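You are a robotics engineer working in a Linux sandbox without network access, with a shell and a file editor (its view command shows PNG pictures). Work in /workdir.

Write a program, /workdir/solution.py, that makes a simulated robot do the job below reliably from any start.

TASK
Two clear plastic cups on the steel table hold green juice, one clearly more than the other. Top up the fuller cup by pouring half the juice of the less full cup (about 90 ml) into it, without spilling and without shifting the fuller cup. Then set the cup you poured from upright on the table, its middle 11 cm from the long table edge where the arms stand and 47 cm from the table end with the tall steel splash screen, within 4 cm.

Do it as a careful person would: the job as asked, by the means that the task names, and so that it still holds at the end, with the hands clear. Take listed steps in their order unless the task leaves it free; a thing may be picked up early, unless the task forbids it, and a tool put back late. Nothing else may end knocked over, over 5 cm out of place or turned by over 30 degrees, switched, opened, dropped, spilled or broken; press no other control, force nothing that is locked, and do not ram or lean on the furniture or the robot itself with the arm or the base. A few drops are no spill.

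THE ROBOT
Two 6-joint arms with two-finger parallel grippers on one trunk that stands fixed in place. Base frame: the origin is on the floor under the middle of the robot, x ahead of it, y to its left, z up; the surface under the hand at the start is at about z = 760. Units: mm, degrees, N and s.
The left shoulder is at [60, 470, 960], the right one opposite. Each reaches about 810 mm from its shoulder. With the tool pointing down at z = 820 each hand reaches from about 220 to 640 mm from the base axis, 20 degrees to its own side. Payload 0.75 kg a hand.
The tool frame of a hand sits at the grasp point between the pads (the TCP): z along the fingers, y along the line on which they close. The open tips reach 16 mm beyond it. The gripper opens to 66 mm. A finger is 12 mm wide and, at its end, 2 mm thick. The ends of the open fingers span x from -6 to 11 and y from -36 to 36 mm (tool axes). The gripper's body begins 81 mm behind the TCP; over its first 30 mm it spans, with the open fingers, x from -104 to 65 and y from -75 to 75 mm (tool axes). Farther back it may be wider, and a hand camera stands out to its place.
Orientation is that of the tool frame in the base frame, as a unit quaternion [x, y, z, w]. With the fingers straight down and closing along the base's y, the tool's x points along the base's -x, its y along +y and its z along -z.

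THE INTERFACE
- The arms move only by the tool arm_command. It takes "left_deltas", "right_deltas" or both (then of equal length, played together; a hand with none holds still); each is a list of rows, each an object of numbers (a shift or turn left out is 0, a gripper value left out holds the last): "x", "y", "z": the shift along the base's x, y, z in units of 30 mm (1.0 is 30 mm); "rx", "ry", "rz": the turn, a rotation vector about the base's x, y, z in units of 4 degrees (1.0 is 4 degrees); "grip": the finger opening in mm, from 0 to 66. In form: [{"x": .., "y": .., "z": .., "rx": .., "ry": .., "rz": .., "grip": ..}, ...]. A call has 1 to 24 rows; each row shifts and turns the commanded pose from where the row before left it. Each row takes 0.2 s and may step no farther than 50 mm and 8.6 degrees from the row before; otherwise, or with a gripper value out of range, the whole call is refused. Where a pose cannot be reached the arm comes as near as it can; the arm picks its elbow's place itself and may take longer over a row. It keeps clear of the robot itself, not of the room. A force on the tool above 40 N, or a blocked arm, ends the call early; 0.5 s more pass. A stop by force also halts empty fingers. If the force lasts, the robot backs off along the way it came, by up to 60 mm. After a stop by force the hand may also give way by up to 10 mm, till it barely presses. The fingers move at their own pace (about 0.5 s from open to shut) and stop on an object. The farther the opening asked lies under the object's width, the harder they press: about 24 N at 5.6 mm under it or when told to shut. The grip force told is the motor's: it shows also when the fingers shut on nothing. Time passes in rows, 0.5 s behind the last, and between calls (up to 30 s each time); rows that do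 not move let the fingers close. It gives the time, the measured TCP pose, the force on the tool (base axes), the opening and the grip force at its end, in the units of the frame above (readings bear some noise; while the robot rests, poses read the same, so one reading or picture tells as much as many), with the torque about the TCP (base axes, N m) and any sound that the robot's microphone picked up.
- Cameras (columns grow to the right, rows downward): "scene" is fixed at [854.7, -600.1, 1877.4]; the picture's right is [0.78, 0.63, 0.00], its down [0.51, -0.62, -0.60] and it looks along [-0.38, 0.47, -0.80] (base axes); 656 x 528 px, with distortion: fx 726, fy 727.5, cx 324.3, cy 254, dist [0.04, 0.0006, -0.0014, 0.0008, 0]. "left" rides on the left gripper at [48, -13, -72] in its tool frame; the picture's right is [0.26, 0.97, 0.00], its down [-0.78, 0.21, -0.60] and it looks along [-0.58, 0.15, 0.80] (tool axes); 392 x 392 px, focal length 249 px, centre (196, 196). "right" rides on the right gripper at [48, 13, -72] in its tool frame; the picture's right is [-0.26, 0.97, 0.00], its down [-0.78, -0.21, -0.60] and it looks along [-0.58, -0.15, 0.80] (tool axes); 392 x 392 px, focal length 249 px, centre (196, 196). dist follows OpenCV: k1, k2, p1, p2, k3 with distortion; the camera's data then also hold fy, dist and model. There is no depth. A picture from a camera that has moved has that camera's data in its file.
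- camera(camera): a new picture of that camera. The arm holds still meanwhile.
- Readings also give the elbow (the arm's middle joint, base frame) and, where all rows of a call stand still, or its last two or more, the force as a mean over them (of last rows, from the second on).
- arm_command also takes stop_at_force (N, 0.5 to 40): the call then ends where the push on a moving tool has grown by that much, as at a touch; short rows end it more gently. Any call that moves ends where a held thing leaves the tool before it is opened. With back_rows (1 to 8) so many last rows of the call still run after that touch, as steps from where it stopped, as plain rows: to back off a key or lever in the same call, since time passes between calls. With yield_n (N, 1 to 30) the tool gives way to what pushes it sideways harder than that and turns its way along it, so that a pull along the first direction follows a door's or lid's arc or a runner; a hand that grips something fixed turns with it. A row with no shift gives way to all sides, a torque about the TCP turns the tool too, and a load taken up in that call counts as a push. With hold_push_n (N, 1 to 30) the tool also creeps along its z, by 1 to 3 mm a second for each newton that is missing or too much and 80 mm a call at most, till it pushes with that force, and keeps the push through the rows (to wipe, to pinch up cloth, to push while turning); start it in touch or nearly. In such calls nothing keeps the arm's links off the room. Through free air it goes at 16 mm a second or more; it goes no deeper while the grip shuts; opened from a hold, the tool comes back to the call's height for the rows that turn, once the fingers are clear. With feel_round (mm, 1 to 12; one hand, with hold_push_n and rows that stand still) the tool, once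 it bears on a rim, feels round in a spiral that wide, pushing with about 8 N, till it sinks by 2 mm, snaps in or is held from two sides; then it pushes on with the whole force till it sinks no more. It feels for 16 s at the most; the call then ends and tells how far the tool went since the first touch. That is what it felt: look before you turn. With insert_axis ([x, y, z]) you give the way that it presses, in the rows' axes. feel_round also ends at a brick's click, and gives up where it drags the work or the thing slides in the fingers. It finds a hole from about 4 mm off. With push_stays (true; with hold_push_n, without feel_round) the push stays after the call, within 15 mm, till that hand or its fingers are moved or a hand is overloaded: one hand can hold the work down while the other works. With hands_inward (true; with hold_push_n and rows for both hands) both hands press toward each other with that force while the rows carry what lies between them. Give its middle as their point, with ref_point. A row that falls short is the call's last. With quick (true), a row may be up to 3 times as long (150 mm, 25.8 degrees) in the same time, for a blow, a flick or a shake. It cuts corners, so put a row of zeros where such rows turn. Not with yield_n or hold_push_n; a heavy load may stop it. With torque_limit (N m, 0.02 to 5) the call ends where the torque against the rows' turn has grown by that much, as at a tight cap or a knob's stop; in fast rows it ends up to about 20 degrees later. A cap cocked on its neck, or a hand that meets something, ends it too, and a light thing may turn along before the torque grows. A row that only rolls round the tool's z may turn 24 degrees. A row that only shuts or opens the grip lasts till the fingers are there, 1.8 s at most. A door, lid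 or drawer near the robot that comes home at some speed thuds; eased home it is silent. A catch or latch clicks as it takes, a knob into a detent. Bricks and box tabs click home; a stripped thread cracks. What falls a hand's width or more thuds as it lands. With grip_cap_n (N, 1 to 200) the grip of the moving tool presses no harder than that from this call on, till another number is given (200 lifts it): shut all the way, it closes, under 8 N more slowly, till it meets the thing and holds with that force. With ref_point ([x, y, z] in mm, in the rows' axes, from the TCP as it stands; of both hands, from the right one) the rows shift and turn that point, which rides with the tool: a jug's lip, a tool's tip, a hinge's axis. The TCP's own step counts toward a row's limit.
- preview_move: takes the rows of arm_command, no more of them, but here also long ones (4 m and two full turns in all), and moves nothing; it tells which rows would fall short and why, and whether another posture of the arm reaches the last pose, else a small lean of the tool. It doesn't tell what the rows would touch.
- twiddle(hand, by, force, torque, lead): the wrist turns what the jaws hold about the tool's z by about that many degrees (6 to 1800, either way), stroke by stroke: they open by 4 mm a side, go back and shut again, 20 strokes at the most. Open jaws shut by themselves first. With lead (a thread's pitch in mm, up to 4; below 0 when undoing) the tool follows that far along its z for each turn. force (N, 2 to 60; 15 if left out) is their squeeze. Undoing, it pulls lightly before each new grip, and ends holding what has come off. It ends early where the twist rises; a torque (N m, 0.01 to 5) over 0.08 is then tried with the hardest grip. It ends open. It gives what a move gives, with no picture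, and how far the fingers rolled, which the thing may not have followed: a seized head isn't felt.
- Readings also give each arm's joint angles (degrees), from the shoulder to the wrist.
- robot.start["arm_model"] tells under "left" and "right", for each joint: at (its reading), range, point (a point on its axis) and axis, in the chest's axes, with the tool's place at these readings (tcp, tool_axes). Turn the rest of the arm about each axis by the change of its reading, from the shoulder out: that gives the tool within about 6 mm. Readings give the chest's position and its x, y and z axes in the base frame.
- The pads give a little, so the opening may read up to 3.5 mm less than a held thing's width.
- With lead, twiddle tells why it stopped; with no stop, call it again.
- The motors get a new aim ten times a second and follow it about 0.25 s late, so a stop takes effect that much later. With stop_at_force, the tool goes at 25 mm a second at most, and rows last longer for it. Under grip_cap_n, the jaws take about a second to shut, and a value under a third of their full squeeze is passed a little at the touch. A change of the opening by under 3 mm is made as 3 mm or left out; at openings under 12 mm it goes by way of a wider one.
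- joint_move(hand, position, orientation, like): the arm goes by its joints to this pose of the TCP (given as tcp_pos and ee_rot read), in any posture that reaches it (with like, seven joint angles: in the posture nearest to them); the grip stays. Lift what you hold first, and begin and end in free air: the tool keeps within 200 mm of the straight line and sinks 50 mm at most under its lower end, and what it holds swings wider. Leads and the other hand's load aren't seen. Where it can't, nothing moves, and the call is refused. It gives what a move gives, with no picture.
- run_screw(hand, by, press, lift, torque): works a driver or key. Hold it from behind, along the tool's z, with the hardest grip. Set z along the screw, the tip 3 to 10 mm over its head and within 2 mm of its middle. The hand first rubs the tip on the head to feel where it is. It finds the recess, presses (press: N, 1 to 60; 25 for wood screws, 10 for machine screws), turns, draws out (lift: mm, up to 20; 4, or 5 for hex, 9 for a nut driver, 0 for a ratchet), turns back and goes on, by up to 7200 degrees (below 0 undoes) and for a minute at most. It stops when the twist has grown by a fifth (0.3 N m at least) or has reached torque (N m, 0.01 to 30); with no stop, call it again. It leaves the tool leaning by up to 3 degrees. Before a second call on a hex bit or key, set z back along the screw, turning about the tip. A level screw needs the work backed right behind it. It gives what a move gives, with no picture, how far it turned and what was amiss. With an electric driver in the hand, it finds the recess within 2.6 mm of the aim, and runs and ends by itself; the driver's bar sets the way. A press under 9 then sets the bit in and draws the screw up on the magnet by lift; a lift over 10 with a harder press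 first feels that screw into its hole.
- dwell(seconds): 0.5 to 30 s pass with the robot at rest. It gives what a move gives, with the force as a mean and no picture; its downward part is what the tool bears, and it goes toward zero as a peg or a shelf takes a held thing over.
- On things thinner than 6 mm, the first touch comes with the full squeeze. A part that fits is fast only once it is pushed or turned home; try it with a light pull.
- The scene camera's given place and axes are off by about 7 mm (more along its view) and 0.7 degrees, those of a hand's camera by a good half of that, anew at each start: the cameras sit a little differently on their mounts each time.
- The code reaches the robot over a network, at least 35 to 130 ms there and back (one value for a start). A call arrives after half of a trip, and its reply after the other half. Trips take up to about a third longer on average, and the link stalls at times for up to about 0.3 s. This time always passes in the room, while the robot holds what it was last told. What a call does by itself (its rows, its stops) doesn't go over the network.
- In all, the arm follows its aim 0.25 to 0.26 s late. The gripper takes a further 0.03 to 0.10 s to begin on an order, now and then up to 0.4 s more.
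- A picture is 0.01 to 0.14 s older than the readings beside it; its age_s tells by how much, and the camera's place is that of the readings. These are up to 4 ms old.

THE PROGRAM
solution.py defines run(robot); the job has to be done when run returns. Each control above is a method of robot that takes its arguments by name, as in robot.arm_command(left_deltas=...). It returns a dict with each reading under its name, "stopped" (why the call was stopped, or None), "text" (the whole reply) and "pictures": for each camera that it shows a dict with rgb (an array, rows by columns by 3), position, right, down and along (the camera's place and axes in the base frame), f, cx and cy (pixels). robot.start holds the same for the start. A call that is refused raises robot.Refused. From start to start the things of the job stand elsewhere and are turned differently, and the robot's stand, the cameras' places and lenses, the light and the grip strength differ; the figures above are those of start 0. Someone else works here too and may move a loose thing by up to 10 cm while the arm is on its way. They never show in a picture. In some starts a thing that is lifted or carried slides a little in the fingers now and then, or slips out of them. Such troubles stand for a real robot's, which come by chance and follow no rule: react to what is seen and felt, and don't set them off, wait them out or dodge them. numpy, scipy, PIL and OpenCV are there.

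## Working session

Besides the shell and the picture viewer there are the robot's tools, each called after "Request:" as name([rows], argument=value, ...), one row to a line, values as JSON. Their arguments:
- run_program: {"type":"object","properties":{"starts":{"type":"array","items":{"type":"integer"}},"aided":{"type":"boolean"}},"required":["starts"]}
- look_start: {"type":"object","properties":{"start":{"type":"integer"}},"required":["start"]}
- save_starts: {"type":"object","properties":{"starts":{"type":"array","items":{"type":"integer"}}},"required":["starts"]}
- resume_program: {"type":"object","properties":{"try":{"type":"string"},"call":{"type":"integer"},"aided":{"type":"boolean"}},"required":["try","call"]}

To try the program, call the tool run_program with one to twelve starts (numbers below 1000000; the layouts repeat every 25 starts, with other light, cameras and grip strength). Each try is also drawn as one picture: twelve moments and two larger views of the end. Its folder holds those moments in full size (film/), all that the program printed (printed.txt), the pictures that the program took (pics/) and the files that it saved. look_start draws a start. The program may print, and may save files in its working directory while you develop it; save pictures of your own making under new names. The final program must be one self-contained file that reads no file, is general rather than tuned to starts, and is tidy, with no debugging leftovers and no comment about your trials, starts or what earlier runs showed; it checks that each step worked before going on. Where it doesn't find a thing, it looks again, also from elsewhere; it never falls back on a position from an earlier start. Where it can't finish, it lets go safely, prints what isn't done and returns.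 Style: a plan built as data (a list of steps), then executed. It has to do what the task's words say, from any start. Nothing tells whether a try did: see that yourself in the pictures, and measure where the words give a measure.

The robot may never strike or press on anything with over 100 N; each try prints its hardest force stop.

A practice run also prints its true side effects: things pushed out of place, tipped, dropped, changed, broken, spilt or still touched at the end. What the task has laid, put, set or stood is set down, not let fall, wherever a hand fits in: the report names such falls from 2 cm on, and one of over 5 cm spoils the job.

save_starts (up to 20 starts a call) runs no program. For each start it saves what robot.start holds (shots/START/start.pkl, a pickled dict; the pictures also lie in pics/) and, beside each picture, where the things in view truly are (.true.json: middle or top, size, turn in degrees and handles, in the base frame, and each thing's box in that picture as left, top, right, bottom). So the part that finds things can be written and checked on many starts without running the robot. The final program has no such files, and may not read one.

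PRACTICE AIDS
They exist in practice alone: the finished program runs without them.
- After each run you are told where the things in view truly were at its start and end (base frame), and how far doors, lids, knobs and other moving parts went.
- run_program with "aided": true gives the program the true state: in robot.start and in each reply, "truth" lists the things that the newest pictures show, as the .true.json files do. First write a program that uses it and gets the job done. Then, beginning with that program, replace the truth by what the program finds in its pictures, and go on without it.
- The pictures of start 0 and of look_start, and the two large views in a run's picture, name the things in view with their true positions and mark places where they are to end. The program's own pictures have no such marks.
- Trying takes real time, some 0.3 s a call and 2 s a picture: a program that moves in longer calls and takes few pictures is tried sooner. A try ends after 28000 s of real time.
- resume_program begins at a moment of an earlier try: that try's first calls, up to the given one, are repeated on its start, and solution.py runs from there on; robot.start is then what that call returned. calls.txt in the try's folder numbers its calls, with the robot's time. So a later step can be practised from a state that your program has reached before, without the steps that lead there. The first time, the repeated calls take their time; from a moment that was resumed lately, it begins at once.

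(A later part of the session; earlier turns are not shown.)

Request:
run_program(starts=[1100,1101,1102,1104,1107,1108,1109,1111,1114,1117,1118,1121])

```text
start 1100: the program ran to its end; ended at 172 s after 81 calls; force stops 0; side effects: none; picture: runs/029_start1100/film.png
truly, at the start (base frame, mm): plastic cup middle [399.0, 13.0, 823.0], turned 128.0 degrees; plastic cup middle [522.0, -172.0, 823.0], turned -53.0 degrees; steel table top [610.0, -50.0, 760.0], turned -90.0 degrees; right juicer latch middle [539.0, 133.0, 890.0], turned to 0.0 degrees (shut 0.0, open 28.0); juicer lid middle [562.0, 217.0, 947.0], turned -90.0 degrees; pulp lump middle [458.0, 201.0, 795.0], turned 160.0 degrees; pulp lump middle [455.0, 221.0, 792.0], turned 99.0 degrees; pulp box middle [456.0, 217.0, 805.0], turned -90.0 degrees; pulp lump middle [459.0, 200.0, 779.0], turned -39.0 degrees; wiping cloth middle [432.0, -348.0, 777.0], its own corners [[451.0, -413.0, 761.0], [510.0, -340.0, 763.0], [424.0, -252.0, 761.0], [384.0, -370.0, 761.0]], 23% lying open; juicer strainer middle [590.0, 211.0, 889.0], turned -90.0 degrees; left juicer latch middle [539.0, 301.0, 890.0], turned to 0.0 degrees (shut 0.0, open 28.0); juicer middle [584.0, 217.0, 835.0], turned -90.0 degrees
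truly, at the end (base frame, mm): plastic cup middle [406.0, 20.0, 823.0], turned 144.0 degrees; plastic cup middle [522.0, -172.0, 823.0], turned -53.0 degrees; steel table top [610.0, -50.0, 760.0], turned -90.0 degrees; juicer lid middle [562.0, 217.0, 947.0], turned -90.0 degrees; yellow power lead middle [495.0, 480.0, 1003.0]; left juicer latch middle [539.0, 301.0, 890.0], turned to 0.0 degrees (shut 0.0, open 28.0); pulp lump middle [455.0, 221.0, 792.0], turned 99.0 degrees; pulp lump middle [458.0, 201.0, 795.0], turned 160.0 degrees; pulp box middle [456.0, 217.0, 805.0], turned -90.0 degrees; right juicer latch middle [539.0, 133.0, 890.0], turned to 0.0 degrees (shut 0.0, open 28.0); pulp lump middle [459.0, 200.0, 779.0], turned -39.0 degrees; wiping cloth middle [432.0, -348.0, 777.0], its own corners [[451.0, -413.0, 761.0], [510.0, -340.0, 763.0], [424.0, -252.0, 761.0], [384.0, -370.0, 761.0]], 23% lying open; pulp lump middle [488.0, 199.0, 789.0], turned -108.0 degrees; pulp lump middle [486.0, 202.0, 778.0], turned 62.0 degrees; juicer strainer middle [590.0, 211.0, 889.0], turned -90.0 degrees; juicer middle [584.0, 217.0, 835.0], turned -90.0 degrees
truly, parts that move: right juicer latch turns from 0 (shut) to 28 (open) degrees: 0 at the start, 0 to 0 on the way, 0 at the end; left juicer latch turns from 0 (shut) to 28 (open) degrees: 0 at the start, 0 to 0 on the way, 0 at the end; juicer speed dial turns from 0 (shut) to 90 (open) degrees: 0 at the start, 0 to 0 on the way, 0 at the end
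poured 84 ml of 171 ml
the cup stands 3 mm from its place

start 1101: the program ran to its end; ended at 156 s after 77 calls; force stops 0; side effects: none; picture: runs/029_start1101/film.png
truly, at the start (base frame, mm): plastic cup middle [512.0, -10.0, 823.0], turned 12.0 degrees; plastic cup middle [493.0, -169.0, 823.0], turned -174.0 degrees; steel table top [610.0, -50.0, 760.0], turned -90.0 degrees; right juicer latch middle [539.0, 133.0, 890.0], turned to 0.0 degrees (shut 0.0, open 28.0); juicer lid middle [562.0, 217.0, 947.0], turned -90.0 degrees; wiping cloth middle [432.0, -348.0, 777.0], its own corners [[451.0, -413.0, 761.0], [510.0, -340.0, 763.0], [424.0, -252.0, 761.0], [384.0, -370.0, 761.0]], 23% lying open; pulp lump middle [458.0, 200.0, 795.0], turned 160.0 degrees; pulp lump middle [455.0, 221.0, 792.0], turned 99.0 degrees; pulp box middle [457.0, 217.0, 805.0], turned -90.0 degrees; left juicer latch middle [539.0, 301.0, 890.0], turned to 0.0 degrees (shut 0.0, open 28.0); juicer strainer middle [590.0, 211.0, 889.0], turned -90.0 degrees; juicer middle [584.0, 217.0, 835.0], turned -90.0 degrees
truly, at the end (base frame, mm): plastic cup middle [416.0, 18.0, 823.0], turned 11.0 degrees; plastic cup middle [493.0, -169.0, 823.0], turned -174.0 degrees; steel table top [610.0, -50.0, 760.0], turned -90.0 degrees; juicer lid middle [562.0, 217.0, 947.0], turned -90.0 degrees; pulp lump middle [458.0, 200.0, 795.0], turned 160.0 degrees; left juicer latch middle [539.0, 301.0, 890.0], turned to 0.0 degrees (shut 0.0, open 28.0); pulp box middle [457.0, 217.0, 805.0], turned -90.0 degrees; wiping cloth middle [432.0, -348.0, 777.0], its own corners [[451.0, -413.0, 761.0], [510.0, -340.0, 763.0], [424.0, -252.0, 761.0],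 [384.0, -370.0, 761.0]], 23% lying open; right juicer latch middle [539.0, 133.0, 890.0], turned to 0.0 degrees (shut 0.0, open 28.0); pulp lump middle [459.0, 200.0, 779.0], turned -39.0 degrees; pulp lump middle [488.0, 199.0, 789.0], turned -108.0 degrees; pulp lump middle [486.0, 201.0, 778.0], turned 62.0 degrees; juicer strainer middle [590.0, 211.0, 889.0], turned -90.0 degrees
truly, parts that move: right juicer latch turns from 0 (shut) to 28 (open) degrees: 0 at the start, 0 to 0 on the way, 0 at the end; left juicer latch turns from 0 (shut) to 28 (open) degrees: 0 at the start, 0 to 0 on the way, 0 at the end
poured 82 ml of 169 ml
the cup stands 4 mm from its place

start 1102: the program ran to its end; ended at 230 s after 115 calls; force stops 0; side effects: none; picture: runs/029_start1102/film.png
truly, at the start (base frame, mm): plastic cup middle [363.0, 90.0, 823.0], turned 82.0 degrees; plastic cup middle [402.0, -130.0, 823.0], turned 0.0 degrees; steel table top [560.0, 0.0, 760.0], turned -90.0 degrees; juicer lid middle [512.0, 267.0, 947.0], turned -90.0 degrees; right juicer latch middle [489.0, 183.0, 890.0], turned to 0.0 degrees (shut 0.0, open 28.0); juicer strainer middle [540.0, 261.0, 889.0], turned -90.0 degrees; pulp lump middle [408.0, 250.0, 795.0], turned 160.0 degrees; left juicer latch middle [489.0, 351.0, 890.0], turned to 0.0 degrees (shut 0.0, open 28.0); pulp box middle [407.0, 267.0, 805.0], turned -90.0 degrees; pulp lump middle [405.0, 271.0, 792.0], turned 99.0 degrees; juicer middle [534.0, 267.0, 835.0], turned -90.0 degrees; wiping cloth middle [382.0, -298.0, 777.0], its own corners [[401.0, -363.0, 761.0], [460.0, -290.0, 763.0], [374.0, -202.0, 761.0], [334.0, -320.0, 761.0]], 23% lying open; yellow power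 lead middle [445.0, 530.0, 1003.0]; plastic cup middle [541.0, 404.0, 823.0], turned 110.0 degrees; juicer speed dial middle [633.0, 323.0, 830.0], turned to 0.0 degrees (shut 0.0, open 90.0)
truly, at the end (base frame, mm): plastic cup middle [358.0, 64.0, 823.0], turned 139.0 degrees; plastic cup middle [402.0, -130.0, 823.0], turned 0.0 degrees; steel table top [560.0, 0.0, 760.0], turned -90.0 degrees; juicer lid middle [512.0, 267.0, 947.0], turned -90.0 degrees; right juicer latch middle [489.0, 183.0, 890.0], turned to 0.0 degrees (shut 0.0, open 28.0); pulp lump middle [408.0, 250.0, 795.0], turned 160.0 degrees; left juicer latch middle [489.0, 351.0, 890.0], turned to 0.0 degrees (shut 0.0, open 28.0); pulp lump middle [405.0, 271.0, 792.0], turned 99.0 degrees; pulp box middle [407.0, 267.0, 805.0], turned -90.0 degrees; wiping cloth middle [382.0, -298.0, 777.0], its own corners [[401.0, -363.0, 761.0], [460.0, -290.0, 763.0], [374.0, -202.0, 761.0], [334.0, -320.0, 761.0]], 23% lying open; pulp lump middle [409.0, 250.0, 779.0], turned -39.0 degrees; pulp lump middle [408.0, 279.0, 780.0], turned -89.0 degrees; pulp lump middle [437.0, 279.0, 797.0], turned -149.0 degrees; pulp lump middle [438.0, 249.0, 789.0], turned -108.0 degrees; juicer strainer middle [540.0, 261.0, 889.0], turned -90.0 degrees; yellow power lead middle [445.0, 530.0, 1003.0]
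truly, parts that move: right juicer latch turns from 0 (shut) to 28 (open) degrees: 0 at the start, 0 to 0 on the way, 0 at the end; left juicer latch turns from 0 (shut) to 28 (open) degrees: 0 at the start, 0 to 0 on the way, 0 at the end; juicer speed dial turns from 0 (shut) to 90 (open) degrees: 0 at the start, 0 to 0 on the way, 0 at the end; film roll turns from 0 (shut) to 360 (open) degrees: -0 at the start, -0 to -0 on the way, -0 at the end; tool drawer slides from 0 (shut) to 340 (open) mm: 0 at the start, 0 to 0 on the way, 0 at the end
pour: the cup had slid toward the fingertips
poured 82 ml of 169 ml
the cup stands 6 mm from its place

start 1104: the program ran to its end; ended at 170 s after 80 calls; force stops 0; side effects: none; picture: runs/029_start1104/film.png
truly, at the start (base frame, mm): plastic cup middle [301.0, 83.0, 823.0], turned -8.0 degrees; plastic cup middle [465.0, -100.0, 823.0], turned 40.0 degrees; steel table top [560.0, 0.0, 760.0], turned -90.0 degrees; juicer lid middle [512.0, 267.0, 947.0], turned -90.0 degrees; right juicer latch middle [489.0, 183.0, 890.0], turned to 0.0 degrees (shut 0.0, open 28.0); juicer strainer middle [540.0, 261.0, 889.0], turned -90.0 degrees; pulp lump middle [408.0, 250.0, 795.0], turned 160.0 degrees; left juicer latch middle [489.0, 351.0, 890.0], turned to 0.0 degrees (shut 0.0, open 28.0); pulp box middle [407.0, 267.0, 805.0], turned -90.0 degrees; juicer middle [534.0, 267.0, 835.0], turned -90.0 degrees; yellow power lead middle [445.0, 530.0, 1003.0]; wiping cloth middle [382.0, -298.0, 777.0], its own corners [[401.0, -363.0, 761.0], [460.0, -290.0, 763.0], [374.0, -202.0, 761.0], [334.0, -320.0, 761.0]], 23% lying open; plastic cup middle [541.0, 404.0, 823.0], turned 110.0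 degrees; juicer speed dial middle [633.0, 323.0, 830.0], turned to 0.0 degrees (shut 0.0, open 90.0)
truly, at the end (base frame, mm): plastic cup middle [363.0, 67.0, 823.0], turned -51.0 degrees; plastic cup middle [465.0, -100.0, 823.0], turned 40.0 degrees; steel table top [560.0, 0.0, 760.0], turned -90.0 degrees; juicer lid middle [512.0, 267.0, 947.0], turned -90.0 degrees; right juicer latch middle [489.0, 183.0, 890.0], turned to 0.0 degrees (shut 0.0, open 28.0); left juicer latch middle [489.0, 351.0, 890.0], turned to 0.0 degrees (shut 0.0, open 28.0); pulp lump middle [408.0, 250.0, 795.0], turned 160.0 degrees; pulp lump middle [405.0, 271.0, 792.0], turned 99.0 degrees; pulp box middle [407.0, 267.0, 805.0], turned -90.0 degrees; wiping cloth middle [382.0, -298.0, 777.0], its own corners [[401.0, -363.0, 761.0], [460.0, -290.0, 763.0], [374.0, -202.0, 761.0], [334.0, -320.0, 761.0]], 23% lying open; pulp lump middle [409.0, 250.0, 779.0], turned -39.0 degrees; pulp lump middle [408.0, 279.0, 780.0], turned -89.0 degrees; pulp lump middle [437.0, 279.0, 797.0], turned -149.0 degrees; pulp lump middle [438.0, 249.0, 789.0], turned -108.0 degrees; yellow power lead middle [445.0, 530.0, 1003.0]; juicer strainer middle [540.0, 261.0, 889.0], turned -90.0 degrees
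truly, parts that move: right juicer latch turns from 0 (shut) to 28 (open) degrees: 0 at the start, 0 to 0 on the way, 0 at the end; left juicer latch turns from 0 (shut) to 28 (open) degrees: 0 at the start, 0 to 0 on the way, 0 at the end; juicer speed dial turns from 0 (shut) to 90 (open) degrees: 0 at the start, 0 to 0 on the way, 0 at the end; film roll turns from 0 (shut) to 360 (open) degrees: -0 at the start, -0 to -0 on the way, -0 at the end; tool drawer slides from 0 (shut) to 340 (open) mm: 0 at the start, 0 to 0 on the way, 0 at the end
poured 85 ml of 171 ml
the cup stands 3 mm from its place

start 1107: the program ran to its end; ended at 169 s after 73 calls; force stops 0; side effects: none; picture: runs/029_start1107/film.png
truly, at the start (base frame, mm): plastic cup middle [508.0, 54.0, 823.0], turned -131.0 degrees; plastic cup middle [440.0, -129.0, 823.0], turned 125.0 degrees; steel table top [560.0, 0.0, 760.0], turned -90.0 degrees; right juicer latch middle [489.0, 183.0, 890.0], turned to 0.0 degrees (shut 0.0, open 28.0); juicer lid middle [512.0, 267.0, 947.0], turned -90.0 degrees; pulp lump middle [408.0, 250.0, 795.0], turned 160.0 degrees; pulp box middle [407.0, 267.0, 805.0], turned -90.0 degrees; pulp lump middle [405.0, 271.0, 792.0], turned 99.0 degrees; pulp lump middle [409.0, 250.0, 779.0], turned -39.0 degrees; juicer strainer middle [540.0, 261.0, 889.0], turned -90.0 degrees; left juicer latch middle [489.0, 351.0, 890.0], turned to 0.0 degrees (shut 0.0, open 28.0); wiping cloth middle [382.0, -298.0, 777.0], its own corners [[401.0, -363.0, 761.0], [460.0, -290.0, 763.0], [374.0, -202.0, 761.0], [334.0, -320.0, 761.0]], 23% lying open; juicer middle [534.0, 267.0, 835.0], turned -90.0 degrees
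truly, at the end (base frame, mm): plastic cup middle [365.0, 72.0, 823.0], turned -150.0 degrees; plastic cup middle [440.0, -129.0, 823.0], turned 125.0 degrees; steel table top [560.0, 0.0, 760.0], turned -90.0 degrees; juicer lid middle [512.0, 267.0, 947.0], turned -90.0 degrees; right juicer latch middle [489.0, 183.0, 890.0], turned to 0.0 degrees (shut 0.0, open 28.0); pulp lump middle [408.0, 250.0, 795.0], turned 160.0 degrees; left juicer latch middle [489.0, 351.0, 890.0], turned to 0.0 degrees (shut 0.0, open 28.0); pulp box middle [407.0, 267.0, 805.0], turned -90.0 degrees; wiping cloth middle [382.0, -298.0, 777.0], its own corners [[401.0, -363.0, 761.0], [460.0, -290.0, 763.0], [374.0, -202.0, 761.0], [334.0, -320.0, 761.0]], 23% lying open; pulp lump middle [409.0, 250.0, 779.0], turned -39.0 degrees; pulp lump middle [438.0, 249.0, 789.0], turned -108.0 degrees; yellow power lead middle [445.0, 530.0, 1003.0]; juicer strainer middle [540.0, 261.0, 889.0], turned -90.0 degrees; pulp lump middle [436.0, 251.0, 778.0], turned 62.0 degrees; juicer middle [534.0, 267.0, 835.0], turned -90.0 degrees; film roll middle [406.0, -612.0, 1152.0], turned to -0.0 degrees (shut 0.0, open 360.0)
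truly, parts that move: right juicer latch turns from 0 (shut) to 28 (open) degrees: 0 at the start, 0 to 0 on the way, 0 at the end; left juicer latch turns from 0 (shut) to 28 (open) degrees: 0 at the start, 0 to 0 on the way, 0 at the end; juicer speed dial turns from 0 (shut) to 90 (open) degrees: 0 at the start, 0 to 0 on the way, 0 at the end; film roll turns from 0 (shut) to 360 (open) degrees: -0 at the start, -0 to -0 on the way, -0 at the end
poured 84 ml of 169 ml
the cup stands 5 mm from its place

start 1108: the program ran to its end; ended at 167 s after 79 calls; force stops 0; side effects: none; picture: runs/029_start1108/film.png
truly, at the start (base frame, mm): plastic cup middle [348.0, 38.0, 823.0], turned -173.0 degrees; plastic cup middle [514.0, -117.0, 823.0], turned -27.0 degrees; steel table top [610.0, 0.0, 760.0], turned -90.0 degrees; right juicer latch middle [539.0, 183.0, 890.0], turned to 0.0 degrees (shut 0.0, open 28.0); juicer lid middle [562.0, 267.0, 947.0], turned -90.0 degrees; pulp lump middle [458.0, 250.0, 795.0], turned 160.0 degrees; pulp lump middle [455.0, 271.0, 792.0], turned 99.0 degrees; pulp box middle [457.0, 267.0, 805.0], turned -90.0 degrees; pulp lump middle [459.0, 250.0, 779.0], turned -39.0 degrees; wiping cloth middle [432.0, -298.0, 777.0], its own corners [[451.0, -363.0, 761.0], [510.0, -290.0, 763.0], [424.0, -202.0, 761.0], [384.0, -320.0, 761.0]], 23% lying open; pulp lump middle [458.0, 279.0, 780.0], turned -89.0 degrees; juicer strainer middle [590.0, 261.0, 889.0], turned -90.0 degrees; left juicer latch middle [539.0, 351.0, 890.0], turned to 0.0 degrees (shut 0.0, open 28.0); juicer middle [584.0, 267.0, 835.0], turned -90.0 degrees
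truly, at the end (base frame, mm): plastic cup middle [409.0, 69.0, 823.0], turned -126.0 degrees; plastic cup middle [514.0, -117.0, 823.0], turned -27.0 degrees; steel table top [610.0, 0.0, 760.0], turned -90.0 degrees; juicer lid middle [562.0, 267.0, 947.0], turned -90.0 degrees; pulp lump middle [458.0, 250.0, 795.0], turned 160.0 degrees; right juicer latch middle [539.0, 183.0, 890.0], turned to 0.0 degrees (shut 0.0, open 28.0); pulp box middle [457.0, 267.0, 805.0], turned -90.0 degrees; wiping cloth middle [432.0, -298.0, 777.0], its own corners [[451.0, -363.0, 761.0], [510.0, -290.0, 763.0], [424.0, -202.0, 761.0], [384.0, -320.0, 761.0]], 23% lying open; left juicer latch middle [539.0, 351.0, 890.0], turned to 0.0 degrees (shut 0.0, open 28.0); pulp lump middle [459.0, 250.0, 779.0], turned -39.0 degrees; pulp lump middle [458.0, 279.0, 780.0], turned -89.0 degrees; pulp lump middle [488.0, 249.0, 789.0], turned -108.0 degrees; yellow power lead middle [495.0, 530.0, 1003.0]; pulp lump middle [486.0, 251.0, 778.0], turned 62.0 degrees; juicer strainer middle [590.0, 261.0, 889.0], turned -90.0 degrees; film roll middle [456.0, -612.0, 1152.0], turned to -0.0 degrees (shut 0.0, open 360.0)
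truly, parts that move: right juicer latch turns from 0 (shut) to 28 (open) degrees: 0 at the start, 0 to 0 on the way, 0 at the end; left juicer latch turns from 0 (shut) to 28 (open) degrees: 0 at the start, 0 to 0 on the way, 0 at the end; juicer speed dial turns from 0 (shut) to 90 (open) degrees: 0 at the start, 0 to 0 on the way, 0 at the end; film roll turns from 0 (shut) to 360 (open) degrees: -0 at the start, -0 to -0 on the way, -0 at the end; tool drawer slides from 0 (shut) to 340 (open) mm: 0 at the start, 0 to 0 on the way, 0 at the end
poured 81 ml of 169 ml
the cup stands 2 mm from its place

start 1109: the program ran to its end; ended at 177 s after 82 calls; force stops 0; side effects: none; picture: runs/029_start1109/film.png
truly, at the start (base frame, mm): plastic cup middle [328.0, 99.0, 823.0], turned -1.0 degrees; plastic cup middle [404.0, -51.0, 823.0], turned -178.0 degrees; steel table top [560.0, 50.0, 760.0], turned -90.0 degrees; right juicer latch middle [489.0, 233.0, 890.0], turned to 0.0 degrees (shut 0.0, open 28.0); juicer lid middle [512.0, 317.0, 947.0], turned -90.0 degrees; juicer strainer middle [540.0, 311.0, 889.0], turned -90.0 degrees; pulp lump middle [408.0, 301.0, 795.0], turned 160.0 degrees; pulp box middle [406.0, 317.0, 805.0], turned -90.0 degrees; left juicer latch middle [489.0, 401.0, 890.0], turned to 0.0 degrees (shut 0.0, open 28.0); wiping cloth middle [382.0, -248.0, 777.0], its own corners [[401.0, -313.0, 761.0], [460.0, -240.0, 763.0], [374.0, -152.0, 761.0], [334.0, -270.0, 761.0]], 23% lying open; juicer middle [534.0, 317.0, 835.0], turned -90.0 degrees; plastic cup middle [685.0, -36.0, 914.0], turned 75.0 degrees; measuring jug middle [585.0, -313.0, 875.0], turned 69.0 degrees
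truly, at the end (base frame, mm): plastic cup middle [367.0, 121.0, 823.0], turned 15.0 degrees; plastic cup middle [404.0, -51.0, 823.0], turned -178.0 degrees; steel table top [560.0, 50.0, 760.0], turned -90.0 degrees; juicer lid middle [512.0, 317.0, 947.0], turned -90.0 degrees; right juicer latch middle [489.0, 233.0, 890.0], turned to 0.0 degrees (shut 0.0, open 28.0); pulp lump middle [408.0, 301.0, 795.0], turned 160.0 degrees; pulp lump middle [405.0, 321.0, 792.0], turned 99.0 degrees; pulp box middle [406.0, 317.0, 805.0], turned -90.0 degrees; wiping cloth middle [382.0, -248.0, 777.0], its own corners [[401.0, -313.0, 761.0], [460.0, -240.0, 763.0], [374.0, -152.0, 761.0], [334.0, -270.0, 761.0]], 23% lying open; pulp lump middle [409.0, 300.0, 779.0], turned -39.0 degrees; left juicer latch middle [489.0, 401.0, 890.0], turned to 0.0 degrees (shut 0.0, open 28.0); film roll middle [406.0, -562.0, 1152.0], turned to -0.0 degrees (shut 0.0, open 360.0); pulp lump middle [408.0, 329.0, 780.0], turned -89.0 degrees; pulp lump middle [437.0, 329.0, 797.0], turned -149.0 degrees; pulp lump middle [438.0, 299.0, 789.0], turned -108.0 degrees; juicer strainer middle [540.0, 311.0, 889.0], turned -90.0 degrees
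truly, parts that move: right juicer latch turns from 0 (shut) to 28 (open) degrees: 0 at the start, 0 to 0 on the way, 0 at the end; left juicer latch turns from 0 (shut) to 28 (open) degrees: 0 at the start, 0 to 0 on the way, 0 at the end; juicer speed dial turns from 0 (shut) to 90 (open) degrees: 0 at the start, 0 to 0 on the way, 0 at the end; film roll turns from 0 (shut) to 360 (open) degrees: -0 at the start, -0 to -0 on the way, -0 at the end; tool drawer slides from 0 (shut) to 340 (open) mm: 0 at the start, 0 to 0 on the way, 0 at the end
poured 86 ml of 171 ml
the cup stands 2 mm from its place

start 1111: the program ran to its end; ended at 324 s after 159 calls; force stops 0; side effects: none; picture: runs/029_start1111/film.png
truly, at the start (base frame, mm): plastic cup middle [465.0, 32.0, 823.0], turned 56.0 degrees; plastic cup middle [501.0, -115.0, 823.0], turned 42.0 degrees; steel table top [660.0, 0.0, 760.0], turned -90.0 degrees; right juicer latch middle [589.0, 183.0, 890.0], turned to 0.0 degrees (shut 0.0, open 28.0); juicer lid middle [612.0, 267.0, 947.0], turned -90.0 degrees; pulp lump middle [508.0, 250.0, 795.0], turned 160.0 degrees; pulp lump middle [505.0, 271.0, 792.0], turned 99.0 degrees; pulp box middle [507.0, 267.0, 805.0], turned -90.0 degrees; pulp lump middle [509.0, 250.0, 779.0], turned -39.0 degrees; wiping cloth middle [482.0, -298.0, 777.0], its own corners [[501.0, -363.0, 761.0], [560.0, -290.0, 763.0], [474.0, -202.0, 761.0], [434.0, -320.0, 761.0]], 23% lying open; pulp lump middle [537.0, 282.0, 782.0], turned 10.0 degrees; juicer strainer middle [640.0, 261.0, 889.0], turned -90.0 degrees
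truly, at the end (base frame, mm): plastic cup middle [451.0, 58.0, 823.0], turned -123.0 degrees; plastic cup middle [501.0, -115.0, 823.0], turned 42.0 degrees; steel table top [660.0, 0.0, 760.0], turned -90.0 degrees; pulp lump middle [508.0, 250.0, 795.0], turned 160.0 degrees; wiping cloth middle [482.0, -298.0, 777.0], its own corners [[501.0, -363.0, 761.0], [560.0, -290.0, 763.0], [474.0, -202.0, 761.0], [434.0, -320.0, 761.0]], 23% lying open; juicer lid middle [612.0, 267.0, 947.0], turned -90.0 degrees; pulp box middle [507.0, 267.0, 805.0], turned -90.0 degrees; right juicer latch middle [589.0, 183.0, 890.0], turned to 0.0 degrees (shut 0.0, open 28.0); left juicer latch middle [589.0, 351.0, 890.0], turned to 0.0 degrees (shut 0.0, open 28.0)
truly, parts that move: right juicer latch turns from 0 (shut) to 28 (open) degrees: 0 at the start, 0 to 0 on the way, 0 at the end; left juicer latch turns from 0 (shut) to 28 (open) degrees: 0 at the start, 0 to 0 on the way, 0 at the end; juicer speed dial turns from 0 (shut) to 90 (open) degrees: 0 at the start, 0 to 0 on the way, 0 at the end; tool drawer slides from 0 (shut) to 340 (open) mm: 0 at the start, 0 to 0 on the way, 0 at the end; film roll turns from 0 (shut) to 360 (open) degrees: -0 at the start, -0 to -0 on the way, -0 at the end
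reach: the less full cup stands elsewhere than thought
pour: the cup had slid toward the fingertips
pour: the right arm was stopped: stopped in row 8 (right hand): the held thing left the tool; the commanded pose is now the measured one
poured 94 ml of 173 ml
the cup stands 15 mm from its place

start 1114: the program ran to its end; ended at 177 s after 85 calls; force stops 0; side effects: none; picture: runs/029_start1114/film.png
truly, at the start (base frame, mm): plastic cup middle [382.0, 136.0, 823.0], turned 129.0 degrees; plastic cup middle [448.0, -22.0, 823.0], turned 131.0 degrees; steel table top [610.0, 100.0, 760.0], turned -90.0 degrees; right juicer latch middle [539.0, 283.0, 890.0], turned to 0.0 degrees (shut 0.0, open 28.0); juicer lid middle [562.0, 367.0, 947.0], turned -90.0 degrees; wiping cloth middle [432.0, -198.0, 777.0], its own corners [[451.0, -263.0, 761.0], [510.0, -190.0, 763.0], [424.0, -102.0, 761.0], [384.0, -220.0, 761.0]], 23% lying open; pulp lump middle [458.0, 350.0, 795.0], turned 160.0 degrees; pulp box middle [457.0, 367.0, 805.0], turned -90.0 degrees; pulp lump middle [455.0, 371.0, 792.0], turned 99.0 degrees; juicer strainer middle [590.0, 361.0, 889.0], turned -90.0 degrees; left juicer latch middle [539.0, 451.0, 890.0], turned to 0.0 degrees (shut 0.0, open 28.0)
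truly, at the end (base frame, mm): plastic cup middle [413.0, 138.0, 823.0], turned 129.0 degrees; plastic cup middle [448.0, -22.0, 823.0], turned 131.0 degrees; steel table top [610.0, 100.0, 760.0], turned -90.0 degrees; film roll middle [456.0, -512.0, 1152.0], turned to -0.0 degrees (shut 0.0, open 360.0); right juicer latch middle [539.0, 283.0, 890.0], turned to 0.0 degrees (shut 0.0, open 28.0); sealer plate middle [441.0, -512.0, 944.0], slid to -0.0 (shut 0.0, open 26.0); wiping cloth middle [432.0, -198.0, 777.0], its own corners [[451.0, -263.0, 761.0], [510.0, -190.0, 763.0], [424.0, -102.0, 761.0], [384.0, -220.0, 761.0]], 23% lying open; cup sealer middle [452.0, -508.0, 970.0], turned -90.0 degrees; juicer lid middle [562.0, 367.0, 947.0], turned -90.0 degrees; pulp box middle [457.0, 367.0, 805.0], turned -90.0 degrees; left juicer latch middle [539.0, 451.0, 890.0], turned to 0.0 degrees (shut 0.0, open 28.0); sealer drawer middle [416.0, -512.0, 822.0], slid to 0.0 (shut 0.0, open 125.0); juicer strainer middle [590.0, 361.0, 889.0], turned -90.0 degrees
truly, parts that move: right juicer latch turns from 0 (shut) to 28 (open) degrees: 0 at the start, 0 to 0 on the way, 0 at the end; left juicer latch turns from 0 (shut) to 28 (open) degrees: 0 at the start, 0 to 0 on the way, 0 at the end; juicer speed dial turns from 0 (shut) to 90 (open) degrees: 0 at the start, 0 to 0 on the way, 0 at the end; film roll turns from 0 (shut) to 360 (open) degrees: -0 at the start, -0 to -0 on the way, -0 at the end; tool drawer slides from 0 (shut) to 340 (open) mm: 0 at the start, 0 to 0 on the way, 0 at the end; sealer plate slides from 0 (shut) to 26 (open) mm: -0 at the start, -0 to -0 on the way, -0 at the end; sealer drawer slides from 0 (shut) to 125 (open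) mm: 0 at the start, 0 to 0 on the way, 0 at the end
poured 83 ml of 171 ml
the cup stands 2 mm from its place

start 1117: the program ran to its end; ended at 200 s after 87 calls; force stops 0; side effects: none; picture: runs/029_start1117/film.png
truly, at the start (base frame, mm): plastic cup middle [555.0, 205.0, 823.0], turned 178.0 degrees; plastic cup middle [439.0, -7.0, 823.0], turned -46.0 degrees; steel table top [610.0, 100.0, 760.0], turned -90.0 degrees; wiping cloth middle [432.0, -198.0, 777.0], its own corners [[451.0, -263.0, 761.0], [510.0, -190.0, 763.0], [424.0, -102.0, 761.0], [384.0, -220.0, 761.0]], 23% lying open; right juicer latch middle [539.0, 283.0, 890.0], turned to 0.0 degrees (shut 0.0, open 28.0); juicer lid middle [562.0, 367.0, 947.0], turned -90.0 degrees; pulp lump middle [458.0, 351.0, 795.0], turned 160.0 degrees; pulp box middle [456.0, 367.0, 805.0], turned -90.0 degrees; pulp lump middle [455.0, 371.0, 792.0], turned 99.0 degrees; juicer strainer middle [590.0, 361.0, 889.0], turned -90.0 degrees; left juicer latch middle [539.0, 451.0, 890.0], turned to 0.0 degrees (shut 0.0, open 28.0)
truly, at the end (base frame, mm): plastic cup middle [413.0, 166.0, 823.0], turned 99.0 degrees; plastic cup middle [439.0, -7.0, 823.0], turned -46.0 degrees; steel table top [610.0, 100.0, 760.0], turned -90.0 degrees; film roll middle [456.0, -512.0, 1152.0], turned to -0.0 degrees (shut 0.0, open 360.0); sealer plate middle [441.0, -512.0, 944.0], slid to -0.0 (shut 0.0, open 26.0); wiping cloth middle [432.0, -198.0, 777.0], its own corners [[451.0, -263.0, 761.0], [510.0, -190.0, 763.0], [424.0, -102.0, 761.0], [384.0, -220.0, 761.0]], 23% lying open; cup sealer middle [452.0, -507.0, 970.0], turned -90.0 degrees; right juicer latch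 middle [539.0, 283.0, 890.0], turned to 0.0 degrees (shut 0.0, open 28.0); juicer lid middle [562.0, 367.0, 947.0], turned -90.0 degrees; sealer drawer middle [416.0, -512.0, 822.0], slid to 0.0 (shut 0.0, open 125.0); left juicer latch middle [539.0, 451.0, 890.0], turned to 0.0 degrees (shut 0.0, open 28.0); juicer strainer middle [590.0, 361.0, 889.0], turned -90.0 degrees
truly, parts that move: right juicer latch turns from 0 (shut) to 28 (open) degrees: 0 at the start, 0 to 0 on the way, 0 at the end; left juicer latch turns from 0 (shut) to 28 (open) degrees: 0 at the start, 0 to 0 on the way, 0 at the end; juicer speed dial turns from 0 (shut) to 90 (open) degrees: 0 at the start, 0 to 0 on the way, 0 at the end; film roll turns from 0 (shut) to 360 (open) degrees: -0 at the start, -0 to -0 on the way, -0 at the end; sealer drawer slides from 0 (shut) to 125 (open) mm: 0 at the start, 0 to 0 on the way, 0 at the end; tool drawer slides from 0 (shut) to 340 (open) mm: 0 at the start, 0 to 0 on the way, 0 at the end; sealer plate slides from 0 (shut) to 26 (open) mm: -0 at the start, -0 to -0 on the way, -0 at the end
poured 85 ml of 169 ml
the cup stands 4 mm from its place

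start 1118: the program ran to its end; ended at 181 s after 82 calls; force stops 0; side effects: none; picture: runs/029_start1118/film.png
truly, at the start (base frame, mm): plastic cup middle [353.0, 48.0, 823.0], turned 113.0 degrees; plastic cup middle [493.0, -133.0, 823.0], turned 68.0 degrees; steel table top [560.0, 0.0, 760.0], turned -90.0 degrees; right juicer latch middle [489.0, 183.0, 890.0], turned to 0.0 degrees (shut 0.0, open 28.0); juicer lid middle [512.0, 267.0, 947.0], turned -90.0 degrees; pulp lump middle [408.0, 251.0, 795.0], turned 160.0 degrees; pulp box middle [406.0, 267.0, 805.0], turned -90.0 degrees; pulp lump middle [405.0, 271.0, 792.0], turned 99.0 degrees; juicer strainer middle [540.0, 261.0, 889.0], turned -90.0 degrees; wiping cloth middle [382.0, -298.0, 777.0], its own corners [[401.0, -363.0, 761.0], [460.0, -290.0, 763.0], [374.0, -202.0, 761.0], [334.0, -320.0, 761.0]], 23% lying open; left juicer latch middle [489.0, 351.0, 890.0], turned to 0.0 degrees (shut 0.0, open 28.0); juicer middle [534.0, 267.0, 835.0], turned -90.0 degrees
truly, at the end (base frame, mm): plastic cup middle [373.0, 74.0, 823.0], turned 110.0 degrees; plastic cup middle [493.0, -133.0, 823.0], turned 68.0 degrees; steel table top [560.0, 0.0, 760.0], turned -90.0 degrees; juicer lid middle [512.0, 267.0, 947.0], turned -90.0 degrees; right juicer latch middle [489.0, 183.0, 890.0], turned to 0.0 degrees (shut 0.0, open 28.0); pulp lump middle [408.0, 251.0, 795.0], turned 160.0 degrees; left juicer latch middle [489.0, 351.0, 890.0], turned to 0.0 degrees (shut 0.0, open 28.0); pulp box middle [406.0, 267.0, 805.0], turned -90.0 degrees; wiping cloth middle [382.0, -298.0, 777.0], its own corners [[401.0, -363.0, 761.0], [460.0, -290.0, 763.0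], [374.0, -202.0, 761.0], [334.0, -320.0, 761.0]], 23% lying open; pulp lump middle [438.0, 249.0, 789.0], turned -108.0 degrees; juicer strainer middle [540.0, 261.0, 889.0], turned -90.0 degrees; pulp lump middle [436.0, 252.0, 778.0], turned 62.0 degrees; juicer middle [534.0, 267.0, 835.0], turned -90.0 degrees; film roll middle [406.0, -612.0, 1152.0], turned to -0.0 degrees (shut 0.0, open 360.0); sealer plate middle [391.0, -612.0, 944.0], slid to -0.0 (shut 0.0, open 26.0); cup sealer middle [402.0, -607.0, 970.0], turned -90.0 degrees
truly, parts that move: right juicer latch turns from 0 (shut) to 28 (open) degrees: 0 at the start, 0 to 0 on the way, 0 at the end; left juicer latch turns from 0 (shut) to 28 (open) degrees: 0 at the start, 0 to 0 on the way, 0 at the end; juicer speed dial turns from 0 (shut) to 90 (open) degrees: 0 at the start, 0 to 0 on the way, 0 at the end; film roll turns from 0 (shut) to 360 (open) degrees: -0 at the start, -0 to -0 on the way, -0 at the end; sealer plate slides from 0 (shut) to 26 (open) mm: -0 at the start, -0 to -0 on the way, -0 at the end
carry: the fuller cup is not seen where it was
poured 83 ml of 170 ml
the cup stands 5 mm from its place

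start 1121: the program ran to its end; ended at 155 s after 75 calls; force stops 0; side effects: none; picture: runs/029_start1121/film.png
truly, at the start (base frame, mm): plastic cup middle [410.0, -46.0, 823.0], turned -32.0 degrees; plastic cup middle [597.0, -156.0, 823.0], turned -158.0 degrees; steel table top [660.0, -50.0, 760.0], turned -90.0 degrees; right juicer latch middle [589.0, 133.0, 890.0], turned to 0.0 degrees (shut 0.0, open 28.0); juicer lid middle [612.0, 217.0, 947.0], turned -90.0 degrees; pulp lump middle [508.0, 200.0, 795.0], turned 160.0 degrees; pulp lump middle [505.0, 221.0, 792.0], turned 99.0 degrees; pulp box middle [507.0, 217.0, 805.0], turned -90.0 degrees; pulp lump middle [509.0, 200.0, 779.0], turned -39.0 degrees; pulp lump middle [508.0, 229.0, 780.0], turned -89.0 degrees; left juicer latch middle [589.0, 301.0, 890.0], turned to 0.0 degrees (shut 0.0, open 28.0); pulp lump middle [537.0, 232.0, 782.0], turned 10.0 degrees; juicer strainer middle [640.0, 211.0, 889.0], turned -90.0 degrees; wiping cloth middle [482.0, -348.0, 777.0], its own corners [[501.0, -413.0, 761.0], [560.0, -340.0, 763.0], [474.0, -252.0, 761.0], [434.0, -370.0, 761.0]], 23% lying open
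truly, at the end (base frame, mm): plastic cup middle [472.0, 12.0, 823.0], turned -9.0 degrees; plastic cup middle [597.0, -156.0, 823.0], turned -158.0 degrees; steel table top [660.0, -50.0, 760.0], turned -90.0 degrees; wiping cloth middle [482.0, -348.0, 777.0], its own corners [[501.0, -413.0, 761.0], [560.0, -340.0, 763.0], [474.0, -252.0, 761.0], [434.0, -370.0, 761.0]], 23% lying open; yellow power lead middle [545.0, 480.0, 1003.0]; pulp lump middle [508.0, 200.0, 795.0], turned 160.0 degrees; juicer lid middle [612.0, 217.0, 947.0], turned -90.0 degrees; pulp box middle [507.0, 217.0, 805.0], turned -90.0 degrees; left juicer latch middle [589.0, 301.0, 890.0], turned to 0.0 degrees (shut 0.0, open 28.0); right juicer latch middle [589.0, 133.0, 890.0], turned to 0.0 degrees (shut 0.0, open 28.0)
truly, parts that move: right juicer latch turns from 0 (shut) to 28 (open) degrees: 0 at the start, 0 to 0 on the way, 0 at the end; left juicer latch turns from 0 (shut) to 28 (open) degrees: 0 at the start, 0 to 0 on the way, 0 at the end; juicer speed dial turns from 0 (shut) to 90 (open) degrees: 0 at the start, 0 to 0 on the way, 0 at the end; tool drawer slides from 0 (shut) to 340 (open) mm: 0 at the start, 0 to 0 on the way, 0 at the end
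poured 84 ml of 171 ml
the cup stands 3 mm from its place
```

```bash
cd /workdir; md5sum solution.py; cat src/*.py | md5sum; wc solution.py; ls runs/029; ls runs/029/* | head -50
```

```text
80772af2aaa5586ff7afa64ebd1b6b06  solution.py
80772af2aaa5586ff7afa64ebd1b6b06  -
 1807 10545 85737 solution.pyls: cannot access 'runs/029': No such file or directory
ls: cannot access 'runs/029/*': No such file or directory
```

```bash
cd /workdir; ls; ls runs | tail -30
```

```text
calib.pkl
dbg.py
dev_tail.py
e1.py
e2.py
e3.py
e4.py
e5.py
e6.py
e7.py
ed.py
evs.sh
exp_tail.py
fault_tail.py
fits.pkl
fr.py
kin.py
lib0.py
peek.py
pics
runs
search.py
shots
sl.py
slide_tail.py
sm.py
solution.py
src
src_old
src_v10
src_v11
src_v12
src_v13
src_v14
src_v15
start0
summ.py
t1.py
t10.py
t11.py
t12.py
t13.py
t14.py
t15.py
t16.py
t17.py
t18.py
t19.py
t2.py
t3.py
t4.py
t5.py
t6.py
t7.py
t8.py
t9.py
util.py
v.py
021_start1018
022_start1018
023_start1018
024_start809
024_start810
024_start814
024_start816
024_start818
024_start819
025_start0
026_start0
027_start809
027_start810
027_start818
027_start819
028_start809
028_start810
028_start820
029_start1100
029_start1101
029_start1102
029_start1104
029_start1107
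029_start1108
029_start1109
029_start1111
029_start1114
029_start1117
029_start1118
029_start1121
```

```bash
cd /workdir; ls runs/029_start1111 runs/029_start1111/film; cat runs/029_start1111/printed.txt; cat runs/029_start1111/calls.txt | head -200
```

```text
runs/029_start1111:
calls.txt
film
film.png
pics
printed.txt
solution.py

runs/029_start1111/film:
00_0s.png
01_29s.png
02_61s.png
03_86s.png
04_106s.png
05_121s.png
06_153s.png
07_175s.png
08_218s.png
09_255s.png
10_284s.png
11_324s.png
reach: the less full cup stands elsewhere than thought
pour: the cup had slid toward the fingertips
pour: the right arm was stopped: stopped in row 8 (right hand): the held thing left the tool; the commanded pose is now the measured one
poured 94 ml of 173 ml
the cup stands 15 mm from its place
1 3.4 s arm_command
2 6.8 s arm_command
3 6.8 s camera
4 11.7 s arm_command
5 15.2 s arm_command
6 15.2 s camera
7 28.8 s arm_command
8 32.6 s arm_command
9 32.6 s camera
10 41.2 s arm_command
11 46.0 s arm_command
12 46.0 s camera
13 61.0 s arm_command
14 61.0 s camera
15 70.4 s arm_command
16 70.4 s camera
17 73.0 s arm_command
18 74.8 s arm_command
19 74.8 s camera
20 77.0 s arm_command
21 77.7 s arm_command
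22 78.9 s arm_command
23 80.4 s arm_command
24 81.2 s arm_command
25 86.0 s arm_command
26 86.0 s camera
27 91.9 s arm_command
28 95.2 s arm_command
29 95.3 s camera
30 98.4 s arm_command
31 99.1 s arm_command
32 99.8 s arm_command
33 100.6 s arm_command
34 101.3 s arm_command
35 102.1 s arm_command
36 102.8 s arm_command
37 102.9 s camera
38 105.6 s arm_command
39 106.5 s arm_command
40 107.2 s arm_command
41 109.0 s arm_command
42 114.0 s arm_command
43 118.7 s arm_command
44 118.8 s camera
45 120.7 s arm_command
46 120.7 s camera
47 122.0 s arm_command
48 122.9 s arm_command
49 123.7 s arm_command
50 124.4 s arm_command
51 125.2 s arm_command
52 126.1 s arm_command
53 127.3 s arm_command
54 128.4 s arm_command
55 131.2 s arm_command
56 132.7 s arm_command
57 136.2 s arm_command
58 139.4 s arm_command
59 142.2 s arm_command
60 142.2 s camera
61 152.8 s arm_command
62 153.6 s arm_command
63 153.6 s camera
64 156.2 s arm_command
65 157.9 s arm_command
66 158.7 s arm_command
67 158.7 s camera
68 160.9 s arm_command
69 161.7 s arm_command
70 162.9 s arm_command
71 164.4 s arm_command
72 165.2 s arm_command
73 170.0 s arm_command
74 170.0 s camera
75 174.8 s arm_command
76 178.2 s arm_command
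77 178.2 s camera
78 180.7 s arm_command
79 181.5 s arm_command
80 182.3 s arm_command
81 183.1 s arm_command
82 183.1 s camera
83 188.8 s arm_command
84 189.5 s arm_command
85 189.5 s camera
86 192.8 s arm_command
87 194.4 s arm_command
88 195.9 s arm_command
89 197.1 s arm_command
90 200.4 s arm_command
91 203.6 s arm_command
92 203.7 s camera
93 218.0 s arm_command
94 221.2 s arm_command
95 221.2 s camera
96 223.8 s arm_command
97 225.6 s arm_command
98 225.7 s camera
99 228.0 s arm_command
100 228.8 s arm_command
101 229.5 s arm_command
102 230.3 s arm_command
103 231.0 s arm_command
104 231.8 s arm_command
105 233.1 s arm_command
106 234.7 s arm_command
107 235.4 s arm_command
108 238.8 s arm_command
109 242.0 s arm_command
110 242.0 s camera
111 244.3 s arm_command
112 244.3 s camera
113 247.1 s arm_command
114 247.9 s arm_command
115 247.9 s camera
116 252.2 s arm_command
117 252.2 s camera
118 255.3 s arm_command
119 256.0 s arm_command
120 256.1 s camera
121 260.4 s arm_command
122 263.4 s arm_command
123 263.4 s camera
124 266.2 s arm_command
125 266.2 s camera
126 268.8 s arm_command
127 268.9 s camera
128 271.7 s arm_command
129 271.7 s camera
130 274.2 s arm_command
131 274.3 s camera
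132 277.2 s arm_command
133 277.2 s camera
134 279.7 s arm_command
135 279.8 s camera
136 282.3 s arm_command
137 282.3 s camera
138 284.4 s arm_command
139 284.4 s camera
140 288.9 s arm_command
141 289.7 s arm_command
142 294.8 s arm_command
143 294.9 s camera
144 299.1 s arm_command
145 301.5 s arm_command
146 301.5 s camera
147 303.6 s arm_command
148 303.7 s camera
149 305.2 s arm_command
150 306.2 s arm_command
151 307.0 s arm_command
152 307.7 s arm_command
153 308.5 s arm_command
154 310.4 s arm_command
155 313.0 s arm_command
156 314.6 s arm_command
157 319.1 s arm_command
158 319.1 s camera
159 324.5 s arm_command
```

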